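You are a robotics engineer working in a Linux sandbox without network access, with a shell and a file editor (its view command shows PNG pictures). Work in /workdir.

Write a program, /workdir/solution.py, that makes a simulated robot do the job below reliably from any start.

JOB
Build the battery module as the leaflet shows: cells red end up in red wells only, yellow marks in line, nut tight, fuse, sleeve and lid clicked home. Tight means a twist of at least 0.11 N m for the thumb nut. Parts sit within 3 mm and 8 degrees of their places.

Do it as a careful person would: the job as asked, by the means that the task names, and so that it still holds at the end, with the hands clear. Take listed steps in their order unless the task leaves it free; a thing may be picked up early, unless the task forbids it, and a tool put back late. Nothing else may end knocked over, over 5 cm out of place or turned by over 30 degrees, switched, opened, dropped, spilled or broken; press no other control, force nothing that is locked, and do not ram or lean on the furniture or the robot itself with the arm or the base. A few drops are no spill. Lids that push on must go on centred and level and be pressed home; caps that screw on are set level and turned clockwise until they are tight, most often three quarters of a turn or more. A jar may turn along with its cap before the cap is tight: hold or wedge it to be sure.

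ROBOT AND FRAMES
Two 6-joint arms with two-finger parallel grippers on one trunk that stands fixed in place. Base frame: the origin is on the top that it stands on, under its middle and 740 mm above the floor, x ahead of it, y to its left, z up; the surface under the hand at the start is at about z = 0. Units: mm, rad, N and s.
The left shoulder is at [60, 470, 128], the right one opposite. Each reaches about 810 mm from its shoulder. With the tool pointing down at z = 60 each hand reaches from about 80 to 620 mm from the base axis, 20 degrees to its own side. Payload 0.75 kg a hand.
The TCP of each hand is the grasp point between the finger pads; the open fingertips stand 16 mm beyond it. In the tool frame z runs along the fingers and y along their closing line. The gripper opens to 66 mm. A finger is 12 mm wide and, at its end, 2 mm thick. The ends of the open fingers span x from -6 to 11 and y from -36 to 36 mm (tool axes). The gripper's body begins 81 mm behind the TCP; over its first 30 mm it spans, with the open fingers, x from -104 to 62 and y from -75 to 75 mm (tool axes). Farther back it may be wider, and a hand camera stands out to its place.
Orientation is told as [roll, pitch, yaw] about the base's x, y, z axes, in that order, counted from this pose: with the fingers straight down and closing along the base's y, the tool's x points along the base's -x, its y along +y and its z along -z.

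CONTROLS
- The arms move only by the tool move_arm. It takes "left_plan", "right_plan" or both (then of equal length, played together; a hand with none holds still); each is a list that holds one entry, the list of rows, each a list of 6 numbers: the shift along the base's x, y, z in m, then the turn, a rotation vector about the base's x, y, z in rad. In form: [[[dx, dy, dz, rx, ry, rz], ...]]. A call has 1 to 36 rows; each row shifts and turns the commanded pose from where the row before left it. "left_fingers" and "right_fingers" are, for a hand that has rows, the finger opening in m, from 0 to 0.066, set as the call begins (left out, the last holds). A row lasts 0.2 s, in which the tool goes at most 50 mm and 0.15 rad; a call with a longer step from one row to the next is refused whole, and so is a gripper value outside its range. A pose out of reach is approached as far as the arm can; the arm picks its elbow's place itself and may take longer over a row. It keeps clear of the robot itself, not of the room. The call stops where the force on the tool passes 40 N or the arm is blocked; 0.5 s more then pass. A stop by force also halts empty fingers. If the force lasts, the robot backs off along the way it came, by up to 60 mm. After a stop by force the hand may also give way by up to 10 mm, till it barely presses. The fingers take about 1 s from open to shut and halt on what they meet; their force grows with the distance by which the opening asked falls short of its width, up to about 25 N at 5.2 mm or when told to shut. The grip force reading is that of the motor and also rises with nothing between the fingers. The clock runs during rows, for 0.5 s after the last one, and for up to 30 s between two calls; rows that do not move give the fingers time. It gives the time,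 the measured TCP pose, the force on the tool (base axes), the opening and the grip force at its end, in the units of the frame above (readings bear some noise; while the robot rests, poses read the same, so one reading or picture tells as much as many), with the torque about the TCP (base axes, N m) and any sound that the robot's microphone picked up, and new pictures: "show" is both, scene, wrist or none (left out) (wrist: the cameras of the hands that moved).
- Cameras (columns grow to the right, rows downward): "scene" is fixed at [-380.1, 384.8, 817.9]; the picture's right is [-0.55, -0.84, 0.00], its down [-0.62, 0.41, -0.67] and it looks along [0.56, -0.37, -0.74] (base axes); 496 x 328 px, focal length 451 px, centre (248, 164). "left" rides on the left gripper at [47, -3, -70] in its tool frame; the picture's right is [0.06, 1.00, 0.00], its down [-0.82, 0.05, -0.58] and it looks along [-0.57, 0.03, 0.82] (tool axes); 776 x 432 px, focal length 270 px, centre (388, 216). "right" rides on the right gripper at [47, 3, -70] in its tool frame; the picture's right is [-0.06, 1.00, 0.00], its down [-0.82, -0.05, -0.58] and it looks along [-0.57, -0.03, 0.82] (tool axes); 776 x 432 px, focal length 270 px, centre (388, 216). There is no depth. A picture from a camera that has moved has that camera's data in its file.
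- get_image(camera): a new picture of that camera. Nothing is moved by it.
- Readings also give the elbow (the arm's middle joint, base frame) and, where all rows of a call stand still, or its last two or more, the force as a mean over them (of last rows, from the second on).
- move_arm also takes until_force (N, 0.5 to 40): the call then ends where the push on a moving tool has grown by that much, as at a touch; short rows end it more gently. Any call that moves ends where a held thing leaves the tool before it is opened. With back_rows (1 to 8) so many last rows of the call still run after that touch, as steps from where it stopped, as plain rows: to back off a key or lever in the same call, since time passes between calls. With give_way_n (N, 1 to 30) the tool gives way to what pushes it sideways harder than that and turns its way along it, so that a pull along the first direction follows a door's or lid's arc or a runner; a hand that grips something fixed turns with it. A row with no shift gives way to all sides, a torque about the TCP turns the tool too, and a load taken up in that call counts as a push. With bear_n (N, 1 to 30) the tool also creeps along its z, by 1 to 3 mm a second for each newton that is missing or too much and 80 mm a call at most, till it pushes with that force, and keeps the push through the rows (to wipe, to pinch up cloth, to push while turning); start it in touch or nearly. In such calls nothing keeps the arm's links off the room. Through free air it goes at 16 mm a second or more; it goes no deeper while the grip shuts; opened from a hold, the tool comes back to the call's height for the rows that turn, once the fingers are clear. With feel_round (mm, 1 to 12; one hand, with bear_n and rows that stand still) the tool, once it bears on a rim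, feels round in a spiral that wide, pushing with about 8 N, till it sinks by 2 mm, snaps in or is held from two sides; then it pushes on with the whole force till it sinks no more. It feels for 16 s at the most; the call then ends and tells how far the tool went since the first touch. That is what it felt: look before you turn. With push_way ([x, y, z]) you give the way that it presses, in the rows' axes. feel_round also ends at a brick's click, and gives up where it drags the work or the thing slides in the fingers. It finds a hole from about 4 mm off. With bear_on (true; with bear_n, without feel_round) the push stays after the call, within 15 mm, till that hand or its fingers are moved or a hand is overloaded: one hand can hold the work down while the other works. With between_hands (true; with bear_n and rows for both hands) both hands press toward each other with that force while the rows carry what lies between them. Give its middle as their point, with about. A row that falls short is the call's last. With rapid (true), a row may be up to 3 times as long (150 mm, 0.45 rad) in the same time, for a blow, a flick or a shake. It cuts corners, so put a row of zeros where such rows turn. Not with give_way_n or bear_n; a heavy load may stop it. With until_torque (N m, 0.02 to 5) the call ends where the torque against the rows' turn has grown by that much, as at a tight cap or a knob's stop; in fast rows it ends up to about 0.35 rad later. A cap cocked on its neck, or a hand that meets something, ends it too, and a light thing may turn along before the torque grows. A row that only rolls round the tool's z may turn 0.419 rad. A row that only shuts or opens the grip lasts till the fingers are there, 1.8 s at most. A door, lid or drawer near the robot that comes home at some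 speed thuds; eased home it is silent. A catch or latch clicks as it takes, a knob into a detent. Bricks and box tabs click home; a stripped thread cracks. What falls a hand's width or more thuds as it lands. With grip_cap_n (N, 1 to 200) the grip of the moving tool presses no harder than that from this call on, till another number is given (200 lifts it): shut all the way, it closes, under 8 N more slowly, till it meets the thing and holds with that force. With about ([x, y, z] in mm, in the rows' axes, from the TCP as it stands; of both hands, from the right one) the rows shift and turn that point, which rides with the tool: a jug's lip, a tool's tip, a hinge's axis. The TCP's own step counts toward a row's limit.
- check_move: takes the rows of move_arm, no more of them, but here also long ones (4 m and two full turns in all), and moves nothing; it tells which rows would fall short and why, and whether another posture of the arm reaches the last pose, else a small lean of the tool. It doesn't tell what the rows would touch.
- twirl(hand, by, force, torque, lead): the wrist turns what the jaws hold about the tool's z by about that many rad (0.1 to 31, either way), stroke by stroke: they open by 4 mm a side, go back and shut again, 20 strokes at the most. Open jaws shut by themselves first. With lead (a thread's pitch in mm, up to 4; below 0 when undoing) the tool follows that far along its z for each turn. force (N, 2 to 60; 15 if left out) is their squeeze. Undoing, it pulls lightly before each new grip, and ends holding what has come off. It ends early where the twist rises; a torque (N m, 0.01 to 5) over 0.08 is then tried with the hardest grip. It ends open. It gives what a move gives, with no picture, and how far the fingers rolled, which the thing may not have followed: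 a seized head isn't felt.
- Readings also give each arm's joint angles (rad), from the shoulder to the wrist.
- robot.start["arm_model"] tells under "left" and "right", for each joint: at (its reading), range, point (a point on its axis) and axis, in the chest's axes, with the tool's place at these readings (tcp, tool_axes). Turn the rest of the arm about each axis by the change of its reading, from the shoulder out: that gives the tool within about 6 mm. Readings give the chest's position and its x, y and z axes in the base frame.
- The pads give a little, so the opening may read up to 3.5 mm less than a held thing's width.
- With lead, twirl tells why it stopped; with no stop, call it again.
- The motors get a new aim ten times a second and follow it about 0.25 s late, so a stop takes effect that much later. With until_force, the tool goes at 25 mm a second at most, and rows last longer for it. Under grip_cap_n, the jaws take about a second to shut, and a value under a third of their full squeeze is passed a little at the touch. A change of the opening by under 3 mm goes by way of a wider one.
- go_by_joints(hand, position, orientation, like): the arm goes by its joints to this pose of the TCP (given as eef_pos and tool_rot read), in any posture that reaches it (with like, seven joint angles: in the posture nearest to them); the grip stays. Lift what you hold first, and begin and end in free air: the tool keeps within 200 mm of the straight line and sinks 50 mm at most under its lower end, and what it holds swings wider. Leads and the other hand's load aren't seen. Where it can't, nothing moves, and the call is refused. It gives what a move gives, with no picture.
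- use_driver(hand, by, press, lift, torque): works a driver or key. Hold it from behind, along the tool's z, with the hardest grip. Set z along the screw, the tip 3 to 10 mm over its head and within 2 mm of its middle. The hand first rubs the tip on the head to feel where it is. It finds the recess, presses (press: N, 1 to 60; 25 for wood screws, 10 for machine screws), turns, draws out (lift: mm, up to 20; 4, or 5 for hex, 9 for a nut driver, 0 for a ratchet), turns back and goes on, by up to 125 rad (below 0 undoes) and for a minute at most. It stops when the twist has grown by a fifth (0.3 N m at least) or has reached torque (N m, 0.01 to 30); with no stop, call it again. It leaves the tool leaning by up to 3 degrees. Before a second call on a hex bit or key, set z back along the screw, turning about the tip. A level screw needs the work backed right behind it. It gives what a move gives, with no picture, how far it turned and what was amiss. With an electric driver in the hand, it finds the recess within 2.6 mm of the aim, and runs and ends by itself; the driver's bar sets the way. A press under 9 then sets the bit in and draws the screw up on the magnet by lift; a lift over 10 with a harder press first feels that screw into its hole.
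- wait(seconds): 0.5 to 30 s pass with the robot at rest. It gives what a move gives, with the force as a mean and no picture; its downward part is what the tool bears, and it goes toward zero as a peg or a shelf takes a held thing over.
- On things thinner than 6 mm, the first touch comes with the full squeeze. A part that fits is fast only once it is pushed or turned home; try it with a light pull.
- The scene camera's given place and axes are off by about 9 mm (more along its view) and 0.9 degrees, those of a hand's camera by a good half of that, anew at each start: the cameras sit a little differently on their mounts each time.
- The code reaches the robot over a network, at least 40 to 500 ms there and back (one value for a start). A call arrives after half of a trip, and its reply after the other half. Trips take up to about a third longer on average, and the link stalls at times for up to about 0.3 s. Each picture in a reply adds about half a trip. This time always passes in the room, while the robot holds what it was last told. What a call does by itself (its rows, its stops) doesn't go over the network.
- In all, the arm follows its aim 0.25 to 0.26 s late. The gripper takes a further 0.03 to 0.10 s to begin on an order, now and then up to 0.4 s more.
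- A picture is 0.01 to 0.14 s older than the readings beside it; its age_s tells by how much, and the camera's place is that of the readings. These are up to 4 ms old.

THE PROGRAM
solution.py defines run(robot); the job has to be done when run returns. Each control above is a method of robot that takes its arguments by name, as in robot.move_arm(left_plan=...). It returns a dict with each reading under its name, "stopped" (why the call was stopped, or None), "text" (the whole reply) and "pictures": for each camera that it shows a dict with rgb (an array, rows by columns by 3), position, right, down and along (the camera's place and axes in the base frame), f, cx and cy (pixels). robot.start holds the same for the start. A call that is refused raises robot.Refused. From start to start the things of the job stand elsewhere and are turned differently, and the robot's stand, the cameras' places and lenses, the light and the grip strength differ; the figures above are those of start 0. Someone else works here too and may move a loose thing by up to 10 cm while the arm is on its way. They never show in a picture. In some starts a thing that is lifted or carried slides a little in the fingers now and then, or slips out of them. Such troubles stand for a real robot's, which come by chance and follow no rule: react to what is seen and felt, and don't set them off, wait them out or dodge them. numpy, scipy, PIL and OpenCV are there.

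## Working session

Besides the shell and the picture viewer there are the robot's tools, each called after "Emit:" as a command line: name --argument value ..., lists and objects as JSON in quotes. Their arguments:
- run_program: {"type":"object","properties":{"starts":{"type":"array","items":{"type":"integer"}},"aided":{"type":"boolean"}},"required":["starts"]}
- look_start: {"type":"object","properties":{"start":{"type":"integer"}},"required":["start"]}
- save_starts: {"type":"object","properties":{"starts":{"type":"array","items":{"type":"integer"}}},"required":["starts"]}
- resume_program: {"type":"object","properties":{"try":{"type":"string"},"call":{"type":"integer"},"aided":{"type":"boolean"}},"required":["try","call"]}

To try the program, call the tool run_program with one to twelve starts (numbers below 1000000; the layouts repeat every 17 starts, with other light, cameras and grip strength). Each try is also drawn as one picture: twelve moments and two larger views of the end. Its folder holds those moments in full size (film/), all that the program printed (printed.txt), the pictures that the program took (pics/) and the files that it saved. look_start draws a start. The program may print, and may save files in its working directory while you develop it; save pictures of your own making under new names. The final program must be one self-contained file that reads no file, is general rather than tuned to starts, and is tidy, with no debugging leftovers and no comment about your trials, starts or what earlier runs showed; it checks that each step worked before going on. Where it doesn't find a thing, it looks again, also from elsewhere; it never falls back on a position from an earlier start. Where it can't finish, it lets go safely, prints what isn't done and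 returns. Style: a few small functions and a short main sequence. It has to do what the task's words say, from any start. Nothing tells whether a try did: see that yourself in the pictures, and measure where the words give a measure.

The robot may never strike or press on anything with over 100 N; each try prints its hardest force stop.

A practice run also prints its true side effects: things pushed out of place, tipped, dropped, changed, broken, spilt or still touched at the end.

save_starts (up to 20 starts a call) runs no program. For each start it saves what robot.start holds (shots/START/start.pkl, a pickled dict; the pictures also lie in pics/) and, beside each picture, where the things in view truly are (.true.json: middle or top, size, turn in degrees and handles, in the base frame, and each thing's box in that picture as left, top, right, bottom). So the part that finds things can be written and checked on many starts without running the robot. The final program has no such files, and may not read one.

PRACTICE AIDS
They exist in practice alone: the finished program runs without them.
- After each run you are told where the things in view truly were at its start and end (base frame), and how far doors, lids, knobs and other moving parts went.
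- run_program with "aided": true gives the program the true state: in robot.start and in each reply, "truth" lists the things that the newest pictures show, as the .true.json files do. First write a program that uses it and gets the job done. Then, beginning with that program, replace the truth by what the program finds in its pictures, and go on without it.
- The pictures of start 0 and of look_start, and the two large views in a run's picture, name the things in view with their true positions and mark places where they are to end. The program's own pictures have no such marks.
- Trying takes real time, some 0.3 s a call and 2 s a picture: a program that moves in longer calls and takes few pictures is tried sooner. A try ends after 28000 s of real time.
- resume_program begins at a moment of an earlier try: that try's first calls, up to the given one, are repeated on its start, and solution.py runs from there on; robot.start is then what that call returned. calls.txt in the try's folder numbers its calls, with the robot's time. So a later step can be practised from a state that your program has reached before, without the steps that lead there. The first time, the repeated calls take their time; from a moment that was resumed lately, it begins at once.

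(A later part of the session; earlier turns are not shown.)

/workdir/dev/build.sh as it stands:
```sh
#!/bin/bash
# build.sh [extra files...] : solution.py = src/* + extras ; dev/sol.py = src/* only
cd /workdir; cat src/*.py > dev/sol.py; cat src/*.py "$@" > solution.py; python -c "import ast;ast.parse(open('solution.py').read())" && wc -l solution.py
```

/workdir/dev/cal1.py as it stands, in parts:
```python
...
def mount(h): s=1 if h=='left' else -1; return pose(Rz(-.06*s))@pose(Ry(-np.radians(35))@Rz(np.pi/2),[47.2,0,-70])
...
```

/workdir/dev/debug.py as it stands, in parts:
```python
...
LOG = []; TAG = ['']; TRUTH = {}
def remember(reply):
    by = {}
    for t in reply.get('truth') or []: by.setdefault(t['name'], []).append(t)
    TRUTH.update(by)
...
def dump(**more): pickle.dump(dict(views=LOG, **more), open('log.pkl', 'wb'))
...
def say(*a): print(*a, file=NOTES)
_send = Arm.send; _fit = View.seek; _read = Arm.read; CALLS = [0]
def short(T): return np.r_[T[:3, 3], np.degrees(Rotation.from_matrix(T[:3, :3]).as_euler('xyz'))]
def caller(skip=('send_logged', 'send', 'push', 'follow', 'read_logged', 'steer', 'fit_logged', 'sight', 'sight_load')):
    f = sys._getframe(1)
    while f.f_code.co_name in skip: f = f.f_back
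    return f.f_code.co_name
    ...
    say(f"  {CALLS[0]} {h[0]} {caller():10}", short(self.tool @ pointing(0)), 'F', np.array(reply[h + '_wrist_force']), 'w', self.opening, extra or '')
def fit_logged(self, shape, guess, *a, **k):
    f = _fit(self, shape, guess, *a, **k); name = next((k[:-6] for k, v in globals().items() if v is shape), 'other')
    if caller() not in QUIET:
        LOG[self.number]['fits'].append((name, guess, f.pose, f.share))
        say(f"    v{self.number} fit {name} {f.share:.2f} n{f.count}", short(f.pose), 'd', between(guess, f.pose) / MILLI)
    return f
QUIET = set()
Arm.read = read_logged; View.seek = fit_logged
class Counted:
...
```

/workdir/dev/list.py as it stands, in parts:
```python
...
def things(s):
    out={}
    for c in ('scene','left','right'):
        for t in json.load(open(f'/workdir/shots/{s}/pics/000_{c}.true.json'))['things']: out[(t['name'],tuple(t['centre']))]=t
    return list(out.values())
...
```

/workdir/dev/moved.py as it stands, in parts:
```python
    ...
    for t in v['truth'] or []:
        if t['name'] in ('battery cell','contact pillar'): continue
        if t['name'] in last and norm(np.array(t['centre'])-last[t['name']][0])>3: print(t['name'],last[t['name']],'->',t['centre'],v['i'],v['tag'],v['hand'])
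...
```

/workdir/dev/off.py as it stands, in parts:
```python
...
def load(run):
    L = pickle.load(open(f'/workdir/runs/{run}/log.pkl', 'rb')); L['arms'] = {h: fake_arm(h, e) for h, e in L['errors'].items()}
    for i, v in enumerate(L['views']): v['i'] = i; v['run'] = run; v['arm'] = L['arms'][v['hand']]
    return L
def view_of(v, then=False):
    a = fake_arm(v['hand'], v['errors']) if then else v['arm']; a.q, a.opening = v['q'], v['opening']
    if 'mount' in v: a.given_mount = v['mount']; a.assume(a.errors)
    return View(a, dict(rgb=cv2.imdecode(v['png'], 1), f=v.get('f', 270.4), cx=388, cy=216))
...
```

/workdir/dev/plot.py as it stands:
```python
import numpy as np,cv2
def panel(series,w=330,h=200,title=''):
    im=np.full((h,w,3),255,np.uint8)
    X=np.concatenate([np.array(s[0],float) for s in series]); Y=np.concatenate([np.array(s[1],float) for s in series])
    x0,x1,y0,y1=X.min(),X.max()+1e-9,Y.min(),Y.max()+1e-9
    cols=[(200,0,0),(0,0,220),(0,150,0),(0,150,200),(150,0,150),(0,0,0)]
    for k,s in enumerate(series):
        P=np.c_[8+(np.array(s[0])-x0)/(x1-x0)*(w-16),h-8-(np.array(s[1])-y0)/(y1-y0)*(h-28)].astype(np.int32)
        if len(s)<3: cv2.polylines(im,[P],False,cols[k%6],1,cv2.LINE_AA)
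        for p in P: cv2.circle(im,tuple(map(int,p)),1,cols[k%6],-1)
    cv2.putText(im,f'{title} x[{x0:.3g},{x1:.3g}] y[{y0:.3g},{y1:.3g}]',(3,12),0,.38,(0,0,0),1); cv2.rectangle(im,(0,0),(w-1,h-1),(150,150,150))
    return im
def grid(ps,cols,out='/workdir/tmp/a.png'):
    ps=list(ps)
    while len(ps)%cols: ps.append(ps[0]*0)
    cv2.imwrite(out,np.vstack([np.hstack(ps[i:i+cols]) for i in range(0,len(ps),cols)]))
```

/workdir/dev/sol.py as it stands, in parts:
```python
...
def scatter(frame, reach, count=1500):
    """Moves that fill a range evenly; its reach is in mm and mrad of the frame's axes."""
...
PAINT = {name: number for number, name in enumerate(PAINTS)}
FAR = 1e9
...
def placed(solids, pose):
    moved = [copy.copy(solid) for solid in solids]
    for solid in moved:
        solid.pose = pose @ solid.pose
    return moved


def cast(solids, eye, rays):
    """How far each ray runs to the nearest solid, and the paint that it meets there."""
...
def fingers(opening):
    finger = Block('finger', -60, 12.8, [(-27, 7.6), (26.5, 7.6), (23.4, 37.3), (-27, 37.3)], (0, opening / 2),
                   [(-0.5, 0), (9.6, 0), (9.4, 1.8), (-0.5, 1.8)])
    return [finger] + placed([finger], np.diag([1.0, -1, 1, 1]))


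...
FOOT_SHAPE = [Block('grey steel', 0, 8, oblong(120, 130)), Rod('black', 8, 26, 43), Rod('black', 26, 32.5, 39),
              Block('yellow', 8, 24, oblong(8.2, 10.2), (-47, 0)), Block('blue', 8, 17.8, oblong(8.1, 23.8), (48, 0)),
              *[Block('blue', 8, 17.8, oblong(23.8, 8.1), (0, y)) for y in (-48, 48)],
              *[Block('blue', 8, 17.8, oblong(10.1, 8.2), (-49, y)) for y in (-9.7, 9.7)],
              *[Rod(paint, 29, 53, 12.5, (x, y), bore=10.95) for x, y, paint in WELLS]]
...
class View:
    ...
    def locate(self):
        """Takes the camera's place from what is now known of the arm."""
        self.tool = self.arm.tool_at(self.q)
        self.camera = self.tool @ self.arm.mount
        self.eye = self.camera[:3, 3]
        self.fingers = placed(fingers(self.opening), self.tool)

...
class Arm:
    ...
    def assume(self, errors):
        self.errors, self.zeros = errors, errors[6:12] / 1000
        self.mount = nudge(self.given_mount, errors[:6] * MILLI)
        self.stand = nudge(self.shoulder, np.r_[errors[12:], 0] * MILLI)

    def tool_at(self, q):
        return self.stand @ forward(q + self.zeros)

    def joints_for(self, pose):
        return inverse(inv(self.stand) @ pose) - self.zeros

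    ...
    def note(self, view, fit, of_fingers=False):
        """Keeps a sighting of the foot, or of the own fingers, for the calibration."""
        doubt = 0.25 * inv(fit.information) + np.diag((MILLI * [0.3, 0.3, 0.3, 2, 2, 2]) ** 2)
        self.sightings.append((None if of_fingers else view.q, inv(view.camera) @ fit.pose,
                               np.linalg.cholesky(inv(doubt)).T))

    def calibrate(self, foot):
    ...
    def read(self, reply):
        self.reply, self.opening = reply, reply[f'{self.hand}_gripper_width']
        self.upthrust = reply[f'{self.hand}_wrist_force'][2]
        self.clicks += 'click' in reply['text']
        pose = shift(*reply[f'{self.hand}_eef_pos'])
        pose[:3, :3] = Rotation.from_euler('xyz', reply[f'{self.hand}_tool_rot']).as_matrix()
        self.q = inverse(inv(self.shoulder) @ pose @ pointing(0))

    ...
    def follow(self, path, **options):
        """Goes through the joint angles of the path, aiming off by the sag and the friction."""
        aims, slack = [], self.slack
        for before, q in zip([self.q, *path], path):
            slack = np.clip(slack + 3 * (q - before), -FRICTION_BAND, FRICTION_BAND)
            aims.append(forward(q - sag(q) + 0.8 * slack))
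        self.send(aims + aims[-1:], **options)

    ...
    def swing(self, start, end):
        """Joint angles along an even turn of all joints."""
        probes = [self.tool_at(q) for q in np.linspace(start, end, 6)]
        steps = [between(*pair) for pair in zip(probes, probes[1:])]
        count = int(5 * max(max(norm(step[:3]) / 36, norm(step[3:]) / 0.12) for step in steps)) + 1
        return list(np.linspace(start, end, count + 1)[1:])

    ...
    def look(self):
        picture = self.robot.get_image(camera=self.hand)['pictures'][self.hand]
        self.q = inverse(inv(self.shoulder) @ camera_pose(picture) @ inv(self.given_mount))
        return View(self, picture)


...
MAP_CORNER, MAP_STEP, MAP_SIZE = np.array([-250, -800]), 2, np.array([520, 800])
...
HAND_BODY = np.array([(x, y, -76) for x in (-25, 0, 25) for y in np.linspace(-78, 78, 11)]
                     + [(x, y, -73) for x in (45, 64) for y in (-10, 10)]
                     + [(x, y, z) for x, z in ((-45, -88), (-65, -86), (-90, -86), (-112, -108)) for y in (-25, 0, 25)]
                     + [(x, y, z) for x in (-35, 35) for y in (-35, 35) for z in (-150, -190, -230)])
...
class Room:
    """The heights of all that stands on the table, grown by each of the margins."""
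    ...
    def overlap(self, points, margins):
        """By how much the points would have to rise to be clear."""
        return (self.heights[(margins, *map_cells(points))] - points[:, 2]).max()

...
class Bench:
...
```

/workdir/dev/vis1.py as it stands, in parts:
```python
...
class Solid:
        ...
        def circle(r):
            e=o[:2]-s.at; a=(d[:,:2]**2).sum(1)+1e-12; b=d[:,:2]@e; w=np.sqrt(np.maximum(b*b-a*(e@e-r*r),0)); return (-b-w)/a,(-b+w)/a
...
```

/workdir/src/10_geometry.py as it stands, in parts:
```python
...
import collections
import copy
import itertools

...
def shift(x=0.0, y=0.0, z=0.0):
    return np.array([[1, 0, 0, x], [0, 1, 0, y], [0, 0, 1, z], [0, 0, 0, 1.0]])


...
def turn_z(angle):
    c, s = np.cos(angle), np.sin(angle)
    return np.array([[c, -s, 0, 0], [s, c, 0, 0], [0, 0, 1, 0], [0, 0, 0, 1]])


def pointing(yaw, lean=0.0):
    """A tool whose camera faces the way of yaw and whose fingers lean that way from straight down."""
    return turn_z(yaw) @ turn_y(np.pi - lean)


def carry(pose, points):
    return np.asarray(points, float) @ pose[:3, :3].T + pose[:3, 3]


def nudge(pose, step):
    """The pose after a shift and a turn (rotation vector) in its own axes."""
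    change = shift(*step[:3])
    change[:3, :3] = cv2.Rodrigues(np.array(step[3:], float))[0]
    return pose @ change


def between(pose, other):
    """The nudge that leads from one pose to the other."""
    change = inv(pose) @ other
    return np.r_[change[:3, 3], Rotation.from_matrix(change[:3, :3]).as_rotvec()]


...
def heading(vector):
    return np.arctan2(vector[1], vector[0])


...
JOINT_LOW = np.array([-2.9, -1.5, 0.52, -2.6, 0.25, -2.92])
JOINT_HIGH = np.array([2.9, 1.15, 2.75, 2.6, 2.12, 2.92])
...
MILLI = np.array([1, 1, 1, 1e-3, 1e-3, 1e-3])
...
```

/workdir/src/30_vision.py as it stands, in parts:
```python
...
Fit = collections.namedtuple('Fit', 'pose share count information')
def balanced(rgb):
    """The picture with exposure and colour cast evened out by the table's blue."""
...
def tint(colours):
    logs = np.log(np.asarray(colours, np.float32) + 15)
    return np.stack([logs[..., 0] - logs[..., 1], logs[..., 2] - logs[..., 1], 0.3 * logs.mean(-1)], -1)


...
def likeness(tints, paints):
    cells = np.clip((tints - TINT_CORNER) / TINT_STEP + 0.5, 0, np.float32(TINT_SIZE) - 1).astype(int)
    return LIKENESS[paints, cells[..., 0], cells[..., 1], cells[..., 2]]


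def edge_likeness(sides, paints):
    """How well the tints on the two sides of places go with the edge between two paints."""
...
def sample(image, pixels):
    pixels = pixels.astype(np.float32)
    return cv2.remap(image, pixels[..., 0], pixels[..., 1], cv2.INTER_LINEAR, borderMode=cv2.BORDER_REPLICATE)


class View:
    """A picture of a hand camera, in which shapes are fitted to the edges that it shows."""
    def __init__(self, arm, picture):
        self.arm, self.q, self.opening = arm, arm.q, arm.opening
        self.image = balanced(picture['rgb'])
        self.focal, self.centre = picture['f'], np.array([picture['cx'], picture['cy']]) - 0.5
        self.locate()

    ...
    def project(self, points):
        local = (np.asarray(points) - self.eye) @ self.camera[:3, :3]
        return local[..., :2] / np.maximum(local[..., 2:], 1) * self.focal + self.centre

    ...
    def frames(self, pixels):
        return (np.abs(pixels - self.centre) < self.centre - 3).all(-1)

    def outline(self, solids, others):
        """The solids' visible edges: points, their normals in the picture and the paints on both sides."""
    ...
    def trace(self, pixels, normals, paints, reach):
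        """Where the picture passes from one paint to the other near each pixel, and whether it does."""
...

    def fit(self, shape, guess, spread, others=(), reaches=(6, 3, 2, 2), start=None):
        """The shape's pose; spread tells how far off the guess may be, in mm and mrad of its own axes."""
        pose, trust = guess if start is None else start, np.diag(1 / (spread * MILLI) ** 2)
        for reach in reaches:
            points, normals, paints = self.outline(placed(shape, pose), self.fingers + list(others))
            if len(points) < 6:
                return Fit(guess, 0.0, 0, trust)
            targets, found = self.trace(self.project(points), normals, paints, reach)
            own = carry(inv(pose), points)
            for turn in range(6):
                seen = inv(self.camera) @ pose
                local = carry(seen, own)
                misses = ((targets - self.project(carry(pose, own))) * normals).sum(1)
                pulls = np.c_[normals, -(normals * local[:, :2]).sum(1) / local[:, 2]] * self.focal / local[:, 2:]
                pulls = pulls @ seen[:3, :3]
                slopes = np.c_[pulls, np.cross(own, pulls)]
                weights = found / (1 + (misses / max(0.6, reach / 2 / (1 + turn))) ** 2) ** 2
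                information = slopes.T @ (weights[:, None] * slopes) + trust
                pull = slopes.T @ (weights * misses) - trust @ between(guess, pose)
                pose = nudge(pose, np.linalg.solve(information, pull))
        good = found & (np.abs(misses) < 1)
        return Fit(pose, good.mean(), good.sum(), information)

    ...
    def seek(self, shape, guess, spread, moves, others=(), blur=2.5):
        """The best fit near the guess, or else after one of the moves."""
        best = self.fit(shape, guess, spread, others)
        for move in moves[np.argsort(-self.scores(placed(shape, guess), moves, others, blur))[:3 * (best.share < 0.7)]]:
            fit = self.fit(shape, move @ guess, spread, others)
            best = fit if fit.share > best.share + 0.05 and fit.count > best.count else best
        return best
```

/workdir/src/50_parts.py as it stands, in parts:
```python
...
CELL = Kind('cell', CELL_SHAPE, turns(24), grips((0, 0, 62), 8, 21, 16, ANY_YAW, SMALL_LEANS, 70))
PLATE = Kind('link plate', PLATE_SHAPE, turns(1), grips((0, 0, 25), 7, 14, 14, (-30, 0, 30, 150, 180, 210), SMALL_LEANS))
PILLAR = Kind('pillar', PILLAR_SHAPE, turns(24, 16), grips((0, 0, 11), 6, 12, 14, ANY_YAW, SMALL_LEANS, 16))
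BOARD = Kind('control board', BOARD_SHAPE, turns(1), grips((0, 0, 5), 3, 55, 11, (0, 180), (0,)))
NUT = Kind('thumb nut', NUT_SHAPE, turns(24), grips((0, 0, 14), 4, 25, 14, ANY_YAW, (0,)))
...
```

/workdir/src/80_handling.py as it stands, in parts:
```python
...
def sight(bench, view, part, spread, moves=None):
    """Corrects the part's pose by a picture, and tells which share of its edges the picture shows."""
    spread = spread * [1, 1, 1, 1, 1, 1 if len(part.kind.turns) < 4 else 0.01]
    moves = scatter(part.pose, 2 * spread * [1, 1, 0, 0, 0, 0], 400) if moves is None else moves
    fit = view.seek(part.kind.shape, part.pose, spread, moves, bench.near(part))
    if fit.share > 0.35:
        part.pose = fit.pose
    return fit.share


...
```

View /workdir/tmp/a.png

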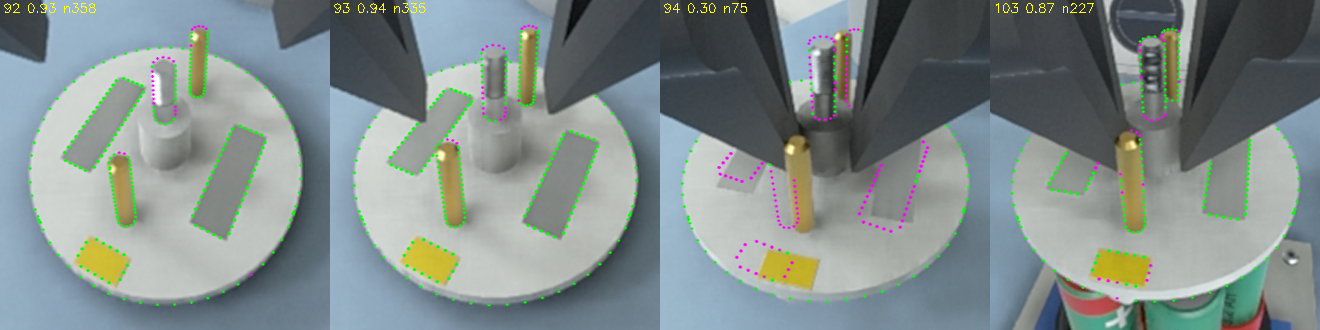

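```bash
cd /workdir && python - <<'E'
import json,glob
for s in range(17):
    seen={}
    for f in glob.glob(f'shots/{s}/pics/*.true.json'):
        T=json.load(open(f)); T=T if isinstance(T,list) else T.get('things',T)
        for t in T:
            if t['name']=='battery cell': seen[tuple(t['centre'])]=t['tilt']
    print(s,sorted(seen.values()),end='; ')
s=open('src/30_vision.py').read()
a=s.index("    def fit(")
s=s[:a]+'''    def match(self, shape, pose, others, reach):
        """The shape's edge points in its own frame, their normals, and where and whether they are seen."""
        points, normals, paints = self.outline(placed(shape, pose), self.fingers + list(others))
        if not len(points):
            return points, normals, normals, np.zeros(0, bool)
        return (carry(inv(pose), points), normals, *self.trace(self.project(points), normals, paints, reach))

    def misses(self, pose, points, normals, targets, found):
        """By how many pixels the edges miss their targets, and how a nudge of the pose changes that."""
        seen = inv(self.camera) @ pose
        local = carry(seen, points)
        pulls = np.c_[normals, -(normals * local[:, :2]).sum(1) / local[:, 2]] * self.focal / local[:, 2:] @ seen[:3, :3]
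        return ((targets - self.project(carry(pose, points))) * normals).sum(1), np.c_[pulls, np.cross(points, pulls)], found

    def scores(self, solids, moves, others, blur):
        """How well the solids' edges match the picture after each of the moves, give or take blur pixels."""
        points, normals, paints = self.outline(solids, self.fingers + list(others))
        if len(points) < 6:
            return np.zeros(len(moves))
        some = np.linspace(0, len(points) - 1, min(len(points), 64)).astype(int)
        points, aside = points[some], normals[some] @ self.camera[:3, :2].T
        aside *= (points - self.eye) @ self.camera[:3, 2:3] * blur / self.focal
        spots = self.project(np.inner([points - aside, points + aside], moves[:, :3, :3]) + moves[:, :3, 3])
        sides = tint([sample(self.image, side) for side in spots])
        return np.where(self.frames(spots[0]), edge_likeness(sides, paints[:, some]), 0.2).mean(0)

    @functools.cached_property
    def steepness(self):
        """How steeply each pixel looks down; zero at the fingers and toward the horizon."""
        rows, columns = self.image.shape[:2]
        rays = self.rays(np.mgrid[1.5:rows:4, 1.5:columns:4][::-1].reshape(2, -1).T)
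        down = -rays[:, 2] / norm(rays, axis=1) * (cast(self.fingers, self.eye, rays)[0] == FAR)
        down = cv2.erode(np.float32(down * (down > 0.4)).reshape(rows // 4, -1), np.ones((5, 5)))
        return cv2.resize(down, (columns, rows), interpolation=cv2.INTER_NEAREST)

    def showing(self, paint):
        """How well each pixel goes with the paint, weighted by its steepness."""
        if paint not in self.shown:
            self.shown[paint] = np.float16(likeness(tint(cv2.blur(self.image, (3, 3))), PAINT[paint]) * self.steepness)
        return np.float32(self.shown[paint])


def fit_shape(views, shape, guess, spread, others=(), reaches=(6, 3, 2, 2)):
    """The shape's pose; spread tells how far off the guess may be, in mm and mrad of its own axes."""
    pose, trust = guess, np.diag(1 / (spread * MILLI) ** 2)
    for reach in reaches:
        matches = [view.match(shape, pose, others, reach) for view in views]
        for turn in range(5):
            misses, slopes, found = map(np.concatenate, zip(*(view.misses(pose, *match)
                                                             for view, match in zip(views, matches))))
            weights = found / (1 + (misses / max(0.6, reach / 2 / (1 + turn))) ** 2) ** 2
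            information = slopes.T @ (weights[:, None] * slopes) + trust
            pull = slopes.T @ (weights * misses) - trust @ between(guess, pose)
            pose = nudge(pose, np.linalg.solve(information, pull))
    count = (found & (np.abs(misses) < 0.8 + 0.2 * len(views))).sum()
    return Fit(pose, count / (len(found) + 4), count, information)


def seek_shape(views, shape, guess, spread, moves, others=(), blur=2.5):
    """The best fit near the guess, or else after one of the moves."""
    best = fit_shape(views, shape, guess, spread, others)
    if best.share < 0.7:
        scores = sum(view.scores(placed(shape, guess), moves, others, blur) for view in views)
        for move in moves[np.argsort(-scores)[:3]]:
            fit = fit_shape(views, shape, move @ guess, spread, others)
            best = fit if fit.share > best.share + 0.05 and fit.count > best.count else best
    return best
'''
s=s.replace("self.image = balanced(picture['rgb'])","self.image, self.shown = balanced(picture['rgb']), {}")
open('src/30_vision.py','w').write(s)
s=open('src/10_geometry.py').read()
s=s.replace("import itertools","import functools\nimport itertools")
open('src/10_geometry.py','w').write(s)
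s=open('src/80_handling.py').read()
s=s.replace("view.seek(part.kind.shape","seek_shape([view], part.kind.shape")
open('src/80_handling.py','w').write(s)
s=open('src/50_parts.py').read()
s=s.replace("(-30, 0, 30, 150, 180, 210)","(0, 180)")
open('src/50_parts.py','w').write(s)
s=open('dev/debug.py').read()
a=s.index("def fit_logged"); b=s.index("QUIET = set()")
s=s[:a]+'''def fit_logged(views, shape, guess, *a, **k):
    f = _fit(views, shape, guess, *a, **k); name = next((k[:-6] for k, v in globals().items() if v is shape), 'other')
    if caller() not in QUIET:
        LOG[views[0].number]['fits'].append((name, guess, f.pose, f.share))
        say(f"    v{views[0].number} fit {name} {f.share:.2f} n{f.count}", short(f.pose), 'd', between(guess, f.pose) / MILLI)
    return f
'''+s[b:]
s=s.replace("_fit = View.seek","_fit = seek_shape").replace("View.seek = fit_logged","seek_shape = fit_logged")
open('dev/debug.py','w').write(s)
E
cat > src/85_survey.py <<'E'


# ---------------------------------------------------------------- looking round

UNCALIBRATED = np.array([20, 20, 20, 100, 100, 100])


def glance(arm, pose):
    """A picture from as near to the pose as the arm gets, on a way high above all things."""
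    with contextlib.suppress(Trouble):
        arm.follow(arm.swing(arm.q, np.clip(arm.joints_for(pose), JOINT_LOW, JOINT_HIGH)), opening=66)
    return arm.look()


def sweep(arm, aside=0.0):
    """Pictures of the arm's half of the table."""
    stations = [(1.3, -1), (1.3, 1), (0.75, 1), (0.75, -1), (0.2, -1), (0.2, 1), (-0.35, 1), (-0.35, -1)]
    return [glance(arm, arm.shoulder @ turn_z((aside - way) * arm.side) @ shift(350, 0, 125) @ pointing(1.15 * turn, -0.1))
            for way, turn in stations]


def vantages(bench, arm, point):
    """Poses of many kinds, high above all things, from which the camera sees the point beside the fingers."""
    room, outward = Room(bench.fixed), heading(point - arm.shoulder[:3, 3])
    for yaw, lean in ((0, 0.75), (0.8, 0.55), (1.5, 0.3), (0, 0), (-1.5, 0.3), (-0.8, 0.55), (0, 0.35)):
        camera = pointing(outward + yaw, lean) @ arm.mount
        way = camera[:3, :3] @ [0, -0.3, 1]
        eye = point + way * (205 + camera[2, 3] - point[2]) / way[2]
        pose = shift(*(eye - camera[:3, 3])) @ pointing(outward + yaw, lean)
        pose = arm.tool_at(np.clip(arm.joints_for(pose), JOINT_LOW, JOINT_HIGH))
        if pose[2, 3] > 180 and room.overlap(carry(pose, HAND_BODY), 3) < 0:
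            yield pose
E
sed -i 's/^import copy/import contextlib\nimport copy/' src/10_geometry.py
cat > exp/e6.py <<'E'
def run(robot):
    robot = Counted(robot); remember(robot.start); bench = Bench(robot)
    try:
        TAG[0] = 'sweep'
        for arm in bench.arms[::-1]: sweep(arm)
        c = TRUTH['module foot'][0]['centre']; TAG[0] = 'cal'
        for arm in bench.arms:
            home = arm.tool
            for pose in vantages(bench, arm, np.array([c[0] + 4, c[1], 30])): glance(arm, pose)
            arm.follow(arm.swing(arm.q, arm.joints_for(home)))
    except Exception: traceback.print_exc(file=sys.stdout)
    dump(errors={a.hand: a.errors for a in bench.arms}, truth=TRUTH)
E
dev/build.sh dev/debug.py exp/e6.py
```

```text
0 [0, 0, 0, 0, 180, 180, 180]; 1 [0, 0, 0, 0, 180, 180, 180]; 2 [0, 0, 0, 0, 180, 180, 180]; 3 [0, 0, 0, 0, 180, 180, 180]; 4 [0, 0, 0, 0, 180, 180, 180]; 5 [0, 0, 0, 0, 180, 180, 180]; 6 [0, 0, 0, 0, 180, 180, 180]; 7 [0, 0, 0, 0, 180, 180, 180]; 8 [0, 0, 0, 0, 180, 180, 180]; 9 [0, 0, 0, 0, 180, 180, 180]; 10 [0, 0, 0, 0, 180, 180, 180]; 11 [0, 0, 0, 0, 180, 180, 180]; 12 [0, 0, 0, 0, 180, 180, 180]; 13 [0, 0, 0, 0, 180, 180, 180]; 14 [0, 0, 0, 0, 180, 180, 180]; 15 [0, 0, 0, 0, 180, 180, 180]; 16 [0, 0, 0, 0, 180, 180, 180]; 1009 solution.py
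```

Emit:
run_program --starts '[1,2,5,9,14,16]' --aided true

```text
start 1: the program ran to its end; ended at 113 s after 54 calls; force stops 0; side effects: none; picture: runs/018_start1/film.png
truly, at the start (base frame, mm): battery cell middle [152.0, 289.0, 35.0], turned 97.0 degrees; battery cell middle [106.0, 194.0, 35.0], turned -45.0 degrees; battery cell middle [365.0, 301.0, 43.0], turned -100.0 degrees; battery cell middle [296.0, 211.0, 43.0], turned -100.0 degrees; battery cell middle [348.0, 202.0, 43.0], turned -100.0 degrees; battery cell middle [127.0, -5.0, 35.0], turned -151.0 degrees; battery cell middle [356.0, 251.0, 43.0], turned -100.0 degrees; link plate middle [238.0, -84.0, 25.0], turned -3.0 degrees; contact pillar middle [223.0, -166.0, 16.0], turned 155.0 degrees; contact pillar middle [152.0, 41.0, 8.0], turned -97.0 degrees; control board middle [375.0, -239.0, 23.0], turned -49.0 degrees; thumb nut middle [226.0, -370.0, 10.0], turned -26.0 degrees; pink fuse middle [308.0, -259.0, 6.0], turned 147.0 degrees; module sleeve middle [386.0, -95.0, 68.0], turned -88.0 degrees; module lid middle [381.0, -242.0, 8.0], turned -49.0 degrees; module foot middle [281.0, 50.0, 31.0], turned -90.0 degrees
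truly, at the end (base frame, mm): battery cell middle [152.0, 289.0, 35.0], turned 97.0 degrees; battery cell middle [106.0, 194.0, 35.0], turned -45.0 degrees; battery cell middle [365.0, 301.0, 43.0], turned -100.0 degrees; battery cell middle [296.0, 211.0, 43.0], turned -100.0 degrees; battery cell middle [348.0, 202.0, 43.0], turned -100.0 degrees; battery cell middle [127.0, -5.0, 35.0], turned -151.0 degrees; battery cell middle [356.0, 251.0, 43.0], turned -100.0 degrees; link plate middle [238.0, -84.0, 25.0], turned -3.0 degrees; contact pillar middle [223.0, -166.0, 16.0], turned 155.0 degrees; contact pillar middle [152.0, 41.0, 8.0], turned -97.0 degrees; control board middle [375.0, -239.0, 23.0], turned -49.0 degrees; thumb nut middle [226.0, -370.0, 10.0], turned -26.0 degrees; pink fuse middle [308.0, -259.0, 6.0], turned 147.0 degrees; module sleeve middle [386.0, -95.0, 68.0], turned -88.0 degrees; module lid middle [381.0, -242.0, 8.0], turned -49.0 degrees; ring binder middle [660.0, -550.0, 159.0], turned -88.0 degrees

start 2: the program ran to its end; ended at 109 s after 54 calls; force stops 0; side effects: none; picture: runs/018_start2/film.png
truly, at the start (base frame, mm): battery cell middle [174.0, 366.0, 35.0], turned -21.0 degrees; battery cell middle [298.0, 312.0, 43.0], turned -95.0 degrees; battery cell middle [354.0, 356.0, 43.0], turned -95.0 degrees; battery cell middle [127.0, 243.0, 35.0], turned 123.0 degrees; battery cell middle [345.0, 257.0, 43.0], turned -95.0 degrees; battery cell middle [189.0, 33.0, 35.0], turned 134.0 degrees; battery cell middle [349.0, 307.0, 43.0], turned -95.0 degrees; link plate middle [166.0, 154.0, 25.0], turned 106.0 degrees; contact pillar middle [140.0, -324.0, 6.0], turned -19.0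 degrees; contact pillar middle [190.0, -114.0, 6.0], turned -11.0 degrees; thumb nut middle [92.0, -16.0, 10.0], turned -157.0 degrees; pink fuse middle [362.0, -301.0, 12.0], turned -164.0 degrees; module sleeve middle [373.0, -83.0, 68.0], turned -70.0 degrees; module lid middle [440.0, -207.0, 8.0], turned -75.0 degrees; module foot middle [281.0, 50.0, 31.0], turned -90.0 degrees; cell board middle [321.0, 284.0, 11.0], turned -95.0 degrees
truly, at the end (base frame, mm): battery cell middle [174.0, 366.0, 35.0], turned -21.0 degrees; battery cell middle [298.0, 312.0, 43.0], turned -95.0 degrees; battery cell middle [354.0, 356.0, 43.0], turned -95.0 degrees; battery cell middle [127.0, 243.0, 35.0], turned 123.0 degrees; battery cell middle [345.0, 257.0, 43.0], turned -95.0 degrees; battery cell middle [189.0, 33.0, 35.0], turned 134.0 degrees; battery cell middle [349.0, 307.0, 43.0], turned -95.0 degrees; link plate middle [166.0, 154.0, 25.0], turned 106.0 degrees; contact pillar middle [140.0, -324.0, 6.0], turned -19.0 degrees; contact pillar middle [190.0, -114.0, 6.0], turned -11.0 degrees; control board middle [488.0, -249.0, 16.0], turned -145.0 degrees; thumb nut middle [92.0, -16.0, 10.0], turned -157.0 degrees; pink fuse middle [362.0, -301.0, 12.0], turned -164.0 degrees; module sleeve middle [373.0, -83.0, 68.0], turned -70.0 degrees; module lid middle [440.0, -207.0, 8.0], turned -75.0 degrees; ring binder middle [660.0, -550.0, 159.0], turned -88.0 degrees

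start 5: the program ran to its end; ended at 101 s after 52 calls; force stops 0; side effects: none; picture: runs/018_start5/film.png
truly, at the start (base frame, mm): battery cell middle [216.0, 130.0, 35.0], turned -114.0 degrees; battery cell middle [295.0, 60.0, 43.0], turned -86.0 degrees; battery cell middle [344.0, 114.0, 43.0], turned -86.0 degrees; battery cell middle [72.0, -85.0, 35.0], turned -143.0 degrees; battery cell middle [351.0, 14.0, 43.0], turned -86.0 degrees; battery cell middle [71.0, -221.0, 35.0], turned -19.0 degrees; battery cell middle [347.0, 64.0, 43.0], turned -86.0 degrees; link plate middle [161.0, -285.0, 25.0], turned 83.0 degrees; contact pillar middle [424.0, -153.0, 8.0], turned 123.0 degrees; contact pillar middle [332.0, -167.0, 8.0], turned 138.0 degrees; control board middle [443.0, -425.0, 18.0], turned -110.0 degrees; thumb nut middle [192.0, -589.0, 10.0], turned -119.0 degrees; pink fuse middle [375.0, -129.0, 12.0], turned -150.0 degrees; module sleeve middle [376.0, -316.0, 68.0], turned -97.0 degrees; module lid middle [493.0, -441.0, 8.0], turned 84.0 degrees; cell board middle [323.0, 37.0, 11.0], turned -86.0 degrees
truly, at the end (base frame, mm): battery cell middle [216.0, 130.0, 35.0], turned -114.0 degrees; battery cell middle [295.0, 60.0, 43.0], turned -86.0 degrees; battery cell middle [344.0, 114.0, 43.0], turned -86.0 degrees; battery cell middle [72.0, -85.0, 35.0], turned -143.0 degrees; battery cell middle [351.0, 14.0, 43.0], turned -86.0 degrees; battery cell middle [71.0, -221.0, 35.0], turned -19.0 degrees; battery cell middle [347.0, 64.0, 43.0], turned -86.0 degrees; link plate middle [161.0, -285.0, 25.0], turned 83.0 degrees; contact pillar middle [424.0, -153.0, 8.0], turned 123.0 degrees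; contact pillar middle [332.0, -167.0, 8.0], turned 138.0 degrees; thumb nut middle [192.0, -589.0, 10.0], turned -119.0 degrees; pink fuse middle [375.0, -129.0, 12.0], turned -150.0 degrees; module sleeve middle [376.0, -316.0, 68.0], turned -97.0 degrees; module lid middle [493.0, -441.0, 8.0], turned 84.0 degrees; ring binder middle [610.0, -750.0, 159.0], turned -88.0 degrees; pencil middle [643.0, -594.0, 89.0], turned -29.0 degrees

start 9: the program ran to its end; ended at 117 s after 54 calls; force stops 0; side effects: none; picture: runs/018_start9/film.png
truly, at the start (base frame, mm): battery cell middle [65.0, 239.0, 35.0], turned -16.0 degrees; battery cell middle [62.0, 83.0, 35.0], turned -37.0 degrees; battery cell middle [223.0, 264.0, 43.0], turned -65.0 degrees; battery cell middle [218.0, 151.0, 43.0], turned -65.0 degrees; battery cell middle [265.0, 173.0, 43.0], turned -65.0 degrees; battery cell middle [76.0, -133.0, 35.0], turned -134.0 degrees; battery cell middle [244.0, 219.0, 43.0], turned -65.0 degrees; link plate middle [-36.0, -192.0, 25.0], turned -129.0 degrees; contact pillar middle [403.0, -274.0, 8.0], turned -61.0 degrees; control board middle [373.0, -386.0, 20.0], turned -45.0 degrees; thumb nut middle [251.0, -487.0, 10.0], turned 123.0 degrees; pink fuse middle [260.0, -364.0, 12.0], turned 104.0 degrees; module sleeve middle [287.0, -167.0, 68.0], turned -20.0 degrees; module lid middle [335.0, -413.0, 8.0], turned -86.0 degrees; cell board middle [231.0, 185.0, 11.0], turned -65.0 degrees; module foot middle [181.0, -50.0, 31.0], turned -90.0 degrees
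truly, at the end (base frame, mm): battery cell middle [65.0, 239.0, 35.0], turned -16.0 degrees; battery cell middle [62.0, 83.0, 35.0], turned -37.0 degrees; battery cell middle [223.0, 264.0, 43.0], turned -65.0 degrees; battery cell middle [218.0, 151.0, 43.0], turned -65.0 degrees; battery cell middle [265.0, 173.0, 43.0], turned -65.0 degrees; battery cell middle [76.0, -133.0, 35.0], turned -134.0 degrees; battery cell middle [244.0, 219.0, 43.0], turned -65.0 degrees; link plate middle [-36.0, -192.0, 25.0], turned -129.0 degrees; contact pillar middle [52.0, -93.0, 8.0], turned 59.0 degrees; control board middle [373.0, -386.0, 20.0], turned -45.0 degrees; thumb nut middle [251.0, -487.0, 10.0], turned 123.0 degrees; pink fuse middle [260.0, -364.0, 12.0], turned 104.0 degrees; module sleeve middle [287.0, -167.0, 68.0], turned -20.0 degrees; module lid middle [335.0, -413.0, 8.0], turned -86.0 degrees; ring binder middle [559.0, -652.0, 159.0], turned -86.0 degrees; pencil middle [593.0, -494.0, 89.0], turned -29.0 degrees

start 14: the program ran to its end; ended at 118 s after 56 calls; force stops 0; side effects: none; picture: runs/018_start14/film.png
truly, at the start (base frame, mm): battery cell middle [135.0, 316.0, 35.0], turned -58.0 degrees; battery cell middle [128.0, 146.0, 35.0], turned -27.0 degrees; battery cell middle [400.0, 241.0, 43.0], turned -109.0 degrees; battery cell middle [318.0, 163.0, 43.0], turned -109.0 degrees; battery cell middle [367.0, 146.0, 43.0], turned -109.0 degrees; battery cell middle [194.0, -140.0, 35.0], turned 56.0 degrees; battery cell middle [384.0, 194.0, 43.0], turned -109.0 degrees; link plate middle [396.0, -75.0, 25.0], turned -83.0 degrees; control board middle [585.0, -278.0, 16.0], turned 55.0 degrees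; thumb nut middle [411.0, -366.0, 10.0], turned 83.0 degrees; pink fuse middle [309.0, -192.0, 12.0], turned -37.0 degrees; module sleeve middle [382.0, -238.0, 68.0], turned -85.0 degrees; module lid middle [584.0, -343.0, 8.0], turned 8.0 degrees; cell board middle [351.0, 178.0, 11.0], turned -109.0 degrees; module foot middle [281.0, -50.0, 31.0], turned -90.0 degrees; leaflet middle [607.0, 101.0, 133.0], turned -103.0 degrees
truly, at the end (base frame, mm): battery cell middle [135.0, 316.0, 35.0], turned -58.0 degrees; battery cell middle [128.0, 146.0, 35.0], turned -27.0 degrees; battery cell middle [400.0, 241.0, 43.0], turned -109.0 degrees; battery cell middle [318.0, 163.0, 43.0], turned -109.0 degrees; battery cell middle [367.0, 146.0, 43.0], turned -109.0 degrees; battery cell middle [194.0, -140.0, 35.0], turned 56.0 degrees; battery cell middle [384.0, 194.0, 43.0], turned -109.0 degrees; link plate middle [396.0, -75.0, 25.0], turned -83.0 degrees; control board middle [585.0, -278.0, 16.0], turned 55.0 degrees; thumb nut middle [411.0, -366.0, 10.0], turned 83.0 degrees; pink fuse middle [309.0, -192.0, 12.0], turned -37.0 degrees; module sleeve middle [382.0, -238.0, 68.0], turned -85.0 degrees; module lid middle [584.0, -343.0, 8.0], turned 8.0 degrees; ring binder middle [660.0, -650.0, 159.0], turned -88.0 degrees; pencil middle [693.0, -494.0, 89.0], turned -29.0 degrees; pen middle [696.0, -525.0, 75.0], turned 29.0 degrees

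start 16: the program ran to its end; ended at 110 s after 54 calls; force stops 0; side effects: none; picture: runs/018_start16/film.png
truly, at the start (base frame, mm): battery cell middle [264.0, 451.0, 35.0], turned 73.0 degrees; battery cell middle [336.0, 301.0, 43.0], turned -99.0 degrees; battery cell middle [395.0, 342.0, 43.0], turned -99.0 degrees; battery cell middle [329.0, 251.0, 43.0], turned -99.0 degrees; battery cell middle [380.0, 244.0, 43.0], turned -99.0 degrees; battery cell middle [165.0, 168.0, 35.0], turned -140.0 degrees; battery cell middle [388.0, 293.0, 43.0], turned -99.0 degrees; link plate middle [414.0, 34.0, 25.0], turned -178.0 degrees; contact pillar middle [239.0, -186.0, 6.0], turned 2.0 degrees; contact pillar middle [156.0, 69.0, 8.0], turned 27.0 degrees; control board middle [292.0, -364.0, 18.0], turned 47.0 degrees; thumb nut middle [191.0, -252.0, 10.0], turned -68.0 degrees; pink fuse middle [286.0, -208.0, 20.0], turned -45.0 degrees; module sleeve middle [383.0, -90.0, 68.0], turned 103.0 degrees; module lid middle [455.0, -277.0, 8.0], turned 143.0 degrees; ring binder middle [660.0, -550.0, 159.0], turned -88.0 degrees
truly, at the end (base frame, mm): battery cell middle [264.0, 451.0, 35.0], turned 73.0 degrees; battery cell middle [336.0, 301.0, 43.0], turned -99.0 degrees; battery cell middle [395.0, 342.0, 43.0], turned -99.0 degrees; battery cell middle [329.0, 251.0, 43.0], turned -99.0 degrees; battery cell middle [380.0, 244.0, 43.0], turned -99.0 degrees; battery cell middle [165.0, 168.0, 35.0], turned -140.0 degrees; battery cell middle [388.0, 293.0, 43.0], turned -99.0 degrees; link plate middle [414.0, 34.0, 25.0], turned -178.0 degrees; contact pillar middle [239.0, -186.0, 6.0], turned 2.0 degrees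; contact pillar middle [156.0, 69.0, 8.0], turned 27.0 degrees; control board middle [292.0, -364.0, 18.0], turned 47.0 degrees; thumb nut middle [191.0, -252.0, 10.0], turned -68.0 degrees; pink fuse middle [286.0, -208.0, 20.0], turned -45.0 degrees; module sleeve middle [383.0, -90.0, 68.0], turned 103.0 degrees; module lid middle [455.0, -277.0, 8.0], turned 143.0 degrees; ring binder middle [660.0, -550.0, 159.0], turned -88.0 degrees
```

```bash
cd /workdir && cat > src/60_finding.py <<'E'


# ---------------------------------------------------------------- finding things

def overhead(view, image, height):
    """An image of the view as it lies on the map, if all that it shows is at that height."""
    plane = [[0, MAP_STEP, MAP_CORNER[0]], [MAP_STEP, 0, MAP_CORNER[1]], [0, 0, height], [0, 0, 1]]
    lens = np.c_[view.focal * np.eye(3, 2), [*view.centre, 1]]
    return cv2.warpPerspective(image, lens @ inv(view.camera)[:3] @ plane, MAP_SIZE[::-1].tolist(),
                               flags=cv2.WARP_INVERSE_MAP | cv2.INTER_LINEAR)


def blobs(views, paint, height, radius, count):
    """The points at a height where the views agree best on a patch of the paint."""
    weights = sum(overhead(view, view.steepness, height) for view in views)
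    votes = sum(overhead(view, view.showing(paint), height) for view in views) / (weights + 0.7)
    inner, outer = (cv2.GaussianBlur(votes, (0, 0), size * radius / MAP_STEP) for size in (0.5, 1.5))
    patches = (inner - outer) * WITHIN_REACH
    for _ in range(count):
        _, best, _, cell = cv2.minMaxLoc(patches)
        if best > 0.05:
            yield np.r_[MAP_CORNER + MAP_STEP * np.array(cell[::-1]), height]
        cv2.circle(patches, cell, int(1.7 * radius / MAP_STEP), 0, -1)


def best_views(views, paint, point, others):
    """The views that show the point best."""
    def worth(view):
        pixel = view.project(point)
        open_way = cast(others, view.eye, (point - view.eye)[None])[0][0] > 0.97
        shown = sample(view.steepness + view.showing(paint), pixel[None, None])[0, 0]
        return view.frames(pixel) * (0.2 + open_way) * shown / norm(point - view.eye)

    return sorted(views, key=worth, reverse=True)[:3]


def find_foot(views):
    """The best sighting of the foot in the views of an arm whose errors are not yet known."""
    for yaw in np.radians([0, 20, -20, 40, -40]):
        fits = []
        for view in views:
            for point in blobs([view], 'red', 45, 35, 2):
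                guess = shift(*point[:2]) @ turn_z(yaw)
                fits.append(seek_shape([view], FOOT_SHAPE, guess, UNCALIBRATED, scatter(guess, FOOT_SCATTER)))
        best = max(fits, key=lambda fit: fit.share * fit.count, default=None)
        if best and best.share > 0.5:
            return shift(*best.pose[:2, 3]) @ turn_z(heading(best.pose[:, 0]))
    return None
E
python - <<'E'
s=open('/workdir/src/85_survey.py').read()
s=s.replace("UNCALIBRATED = np.array([20, 20, 20, 100, 100, 100])\n\n\n","")
s+='''

def learn_from(view, foot):
    """Calibrates the view's arm by the foot, if the view shows it."""
    view.locate()
    for guess in [foot] + [shift(*(point - foot[:3, 3])[:2]) @ foot for point in blobs([view], 'red', 45, 35, 1)]:
        fit = seek_shape([view], FOOT_SHAPE, guess, UNCALIBRATED, scatter(guess, FOOT_SCATTER))
        if fit.share > 0.55 and fit.count > 100:
            view.arm.note(view, fit)
            view.arm.calibrate(foot)
            return
'''
open('/workdir/src/85_survey.py','w').write(s)
s=open('/workdir/src/60_finding.py').read()
s=s.replace("def overhead(","""UNCALIBRATED = np.array([20, 20, 20, 100, 100, 100])
FOOT_SCATTER = np.array([16, 16, 0, 0, 0, 170])
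MAP_SPOTS = MAP_CORNER + MAP_STEP * np.moveaxis(np.indices(MAP_SIZE), 0, -1)
WITHIN_REACH = np.float32(np.hypot(MAP_SPOTS[..., 0] - 60, np.abs(MAP_SPOTS[..., 1]) - 470) < 680)


def overhead(""",1)
open('/workdir/src/60_finding.py','w').write(s)
E
cd dev; cat > c1.py <<'E'
"""offline calibration of recorded sweeps -> tmp/sv_RUN.pkl"""
from off import *
for run in sys.argv[1:]:
    L=load(run); t0=time.time(); V=[view_of(v) for v in L['views']]; arms=L['arms']
    c=L['truth']['module foot'][0]['centre']
    foot=find_foot([V[i] for i in (0,1,2,3,8,9,10,11)]); print(run,c,foot[:2,3],heading(foot[:,0]).round(3),round(time.time()-t0))
    for view in V[16:]+V[:16]: learn_from(view,foot)
    for a in arms.values():
        for view in [v for v in V if v.arm is a][4:8]:
            view.locate(); view.fingers=[]; f=fit_shape([view],fingers(view.opening),view.tool,np.array([3,3,5,10,10,30]),reaches=(24,12,6,3,2))
            print('  fingers',round(f.share,2),f.count,between(view.tool,f.pose)/MILLI)
            if f.share>.6: a.note(view,f,True)
        a.calibrate(foot)
    l,r=(arms[h].stand[:3,3] for h in ('left','right'))
    foot=inv(shift(*(l+r)[:2]/2)@turn_z(heading(l-r)-np.pi/2)@shift(-60))@foot
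    for a in arms.values():
        a.calibrate(foot); print(' ',len(a.sightings),a.errors, np.std([between(foot,a.tool_at(q)@a.mount@s)/MILLI for q,s,w in a.sightings if q is not None],0))
    print('  foot',foot[:2,3],heading(foot[:,0]).round(3),round(time.time()-t0))
    pickle.dump(dict(errors={h:a.errors for h,a in arms.items()},foot=foot),open(f'../tmp/cal_{run}.pkl','wb'))
E
export OMP_NUM_THREADS=1 OPENBLAS_NUM_THREADS=1; (python c1.py 018_start1 018_start2 018_start5 > ../tmp/o1 2>&1 & python c1.py 018_start9 018_start14 018_start16 > ../tmp/o2 2>&1; wait); cat ../tmp/o1; grep -v fingers ../tmp/o2
```

```text
018_start1 [281.0, 50.0, 31.0] [310.7  46.8] -0.058 2
  fingers 0.84 58 [ 0.5 -0.1  5.1  1.2  1.7  6. ]
  fingers 0.88 61 [ 0.6 -0.2  5.   0.3  2.7  3.9]
  fingers 0.9 62 [ 0.6 -0.2  4.9  1.4  3.3  5.7]
  fingers 0.9 62 [ 0.6 -0.3  5.   0.8  3.4  3.9]
  fingers 0.88 64 [-2.  -0.4  3.3 -0.9  7.1  4.5]
  fingers 0.85 62 [-2.  -0.3  3.3  0.1  6.8  5.7]
  fingers 0.86 63 [-2.  -0.4  3.3 -0.4  6.7  5.3]
  fingers 0.85 62 [-2.  -0.4  3.3 -0.5  6.1  4.7]
  14 [ -0.2  -3.9  -7.   -5.8   2.8  -1.4 -22.7  -1.5  -1.   62.2 -37.1  29.8   0.   -0.7  -3.4   8.3  -7.1] [ 1.2  3.3  1.4 10.6 12.   9.9]
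  12 [  7.    3.   -7.4  -5.5   5.8  -8.6  -9.7   4.5  -8.   15.6   0.4 -48.8  -0.    0.7  -1.9   3.8   5.8] [ 2.1  2.4  2.6 11.5 16.2 14. ]
  foot [290.2  51.3] -0.007 9
018_start2 [281.0, 50.0, 31.0] [282.4  52.6] -0.023 2
  fingers 0.92 61 [ 0.   0.1  1.8  3.1  5.1 -5.2]
  fingers 0.92 61 [ 0.   0.1  1.8  3.4  5.  -5.7]
  fingers 0.91 60 [ 0.   0.1  1.8  3.5  4.5 -5.2]
  fingers 0.91 60 [ 0.   0.   1.8  2.7  4.7 -5.8]
  fingers 0.92 59 [-1.2  3.3 -1.8 -0.1  2.5  3.7]
  fingers 0.89 56 [-1.2  3.4 -1.9  0.5  2.8  5.1]
  fingers 0.92 59 [-1.2  3.4 -1.8  0.3  1.6  5.2]
  fingers 0.89 57 [-1.2  3.3 -1.9  0.8  1.9  4.1]
  15 [  1.   -0.9  -2.9  -2.9  -6.7  -0.4  -1.2   9.3  -2.7   9.9 -19.2 -31.7   0.    0.3  -1.8  -2.   -6. ] [0.8 3.2 2.  7.3 4.2 3.1]
  9 [ -8.1   0.3   2.7  -6.7  -4.4  -1.9   4.2  -8.2  -0.9 -12.3 -30.   68.   -0.1  -0.3  -0.3  -2.8  14.1] [ 0.6  1.3  0.9 11.8  1.2  4.6]
  foot [291.3  50.1] 0.003 8
018_start5 [231.0, -150.0, 31.0] [ 233.3 -158.5] -0.008 3
  fingers 0.93 57 [-1.2  0.3  4.4  1.5  9.8  6.2]
  fingers 0.93 57 [-1.1  0.3  4.4  2.1  9.7  7. ]
  fingers 0.93 57 [-1.1  0.4  4.4  2.2  9.3  7.2]
  fingers 0.93 57 [-1.2  0.3  4.4  2.2  9.5  6.7]
  fingers 0.91 60 [ 1.2  0.3  2.2 -1.4  2.6 -1.9]
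  fingers 0.89 59 [ 1.2  0.3  2.3 -0.   2.9 -0.6]
  fingers 0.91 60 [ 1.2  0.3  2.2 -0.   4.9  0.6]
  fingers 0.91 60 [ 1.2  0.2  2.2 -3.5  5.1 -6.1]
  11 [  0.9  -4.7   5.8 -11.8  10.5   2.  -25.9  -5.6  -5.5  84.  -31.6  37.5  -0.   -1.8  -4.2   5.9   9.8] [0.7 2.4 1.4 9.2 7.2 5.7]
  13 [ -0.2  -7.3  -6.2  -4.   -6.1  -2.9   9.4   9.4 -12.3 -39.4 -24.   -2.9  -0.    1.8  -1.7   2.8   3.1] [0.5 0.5 0.6 2.9 5.5 1.8]
  foot [ 242.5 -149. ] -0.003 8
018_start9 [181.0, -50.0, 31.0] [176.  -54.9] -0.037 3
  11 [ -0.   -1.4   2.4  -8.8  11.3   2.9 -16.6  -8.3 -13.2  46.   -6.8   7.8   0.   -0.7  -5.3   7.4   3.8] [ 1.3  3.   2.8 16.3 12.5  3.9]
  11 [ -0.    0.7  -4.3 -14.2  -2.6   9.1  11.7  11.5  -3.2 -35.4 -13.9 -32.7  -0.1   0.7  -1.3   5.3   3. ] [0.5 0.6 0.6 9.3 6.6 4.5]
  foot [187.8 -49.4] -0.006 10
018_start14 [281.0, -50.0, 31.0] [276.1 -33.8] 0.039 3
  9 [  2.8  -0.6  -6.4  -1.6   5.6   5.5   0.2 -27.4 -16.5 -22.8   3.5 -64.   -0.1   1.2  -9.8  22.   -1.2] [ 1.   1.9  1.7 10.7  8.  17.2]
  15 [  0.3  -1.1  -3.   -7.4  -3.    1.1 -10.2  15.5   2.9  -6.3  14.1  37.3   0.   -1.3  -1.7  15.3  -5.5] [0.6 1.  1.  5.3 6.3 3.2]
  foot [286.4 -51.1] -0.012 9
018_start16 [281.0, 50.0, 31.0] [278.9  33.2] 0.01 2
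  14 [-3.7  3.6  7.9  1.2 -8.2 -5.8 -2.3 -1.3  3.2 44.6 31.3  1.8 -0.   0.5 -2.6 -2.9  0.7] [1.2 4.  2.3 8.6 6.1 5.1]
  10 [  0.9   3.3  -5.5   2.6   4.4   0.1   5.9 -22.8  -5.3  17.2 -12.5 -38.6  -0.   -0.5  -4.1  -5.5  21. ] [ 1.3  1.8  1.3 20.7 12.6  8.4]
  foot [284.4  53.7] 0.014 9
```

```bash
cd /workdir && cat >> src/60_finding.py <<'E'


def unseen_heights(views):
    """For each place, up to which height no view has seen the table through it."""
    heights, hidden = np.zeros(MAP_SIZE, np.float32), True
    tables = [cv2.erode(np.uint8(view.showing('table') > 0.5 * view.steepness), None) for view in views]
    for level in (0, 20, 40, 60, 80, 100, 125, 150, 180, 210, 240):
        hidden &= sum(overhead(view, table, level) for view, table in zip(views, tables)) == 0
        heights[hidden] = level + 20
    return heights
E
cd dev; cat >> off.py <<'E'

def surveyed(run):
    L = load(run); C = pickle.load(open(f'/workdir/tmp/cal_{run}.pkl', 'rb'))
    for h, a in L['arms'].items(): a.assume(C['errors'][h])
    T = {}
    for v in L['views']:
        for t in v['truth']: T[t['name'], tuple(np.array(t['centre']) // 3)] = t
    U = []
    for t in T.values():
        if not any(u['name'] == t['name'] and norm(np.subtract(u['centre'], t['centre'])) < 6 for u in U): U.append(t)
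    return L, [view_of(v) for v in L['views']], C['foot'], U
E
cat > c2.py <<'E'
from off import *
P=[]
for run in sys.argv[1:]:
    L,V,foot,T=surveyed(run); t=time.time()
    W=[v.steepness**6 for v in V]
    M=sum(overhead(v,v.image*w[...,None],0) for v,w in zip(V,W))/(sum(overhead(v,w,0) for v,w in zip(V,W))[...,None]+1e-6)
    H=unseen_heights(V); print(time.time()-t)
    P+=[np.uint8(np.clip(M,0,255))[::-1,::-1,::-1][20:-40,60:], cv2.applyColorMap(np.uint8(np.clip(H,0,255)),cv2.COLORMAP_JET)[::-1,::-1][20:-40,60:]]
grid(P,2)
E
python c2.py 018_start14 018_start1
```

```text
1.1003482341766357
0.8934180736541748
```

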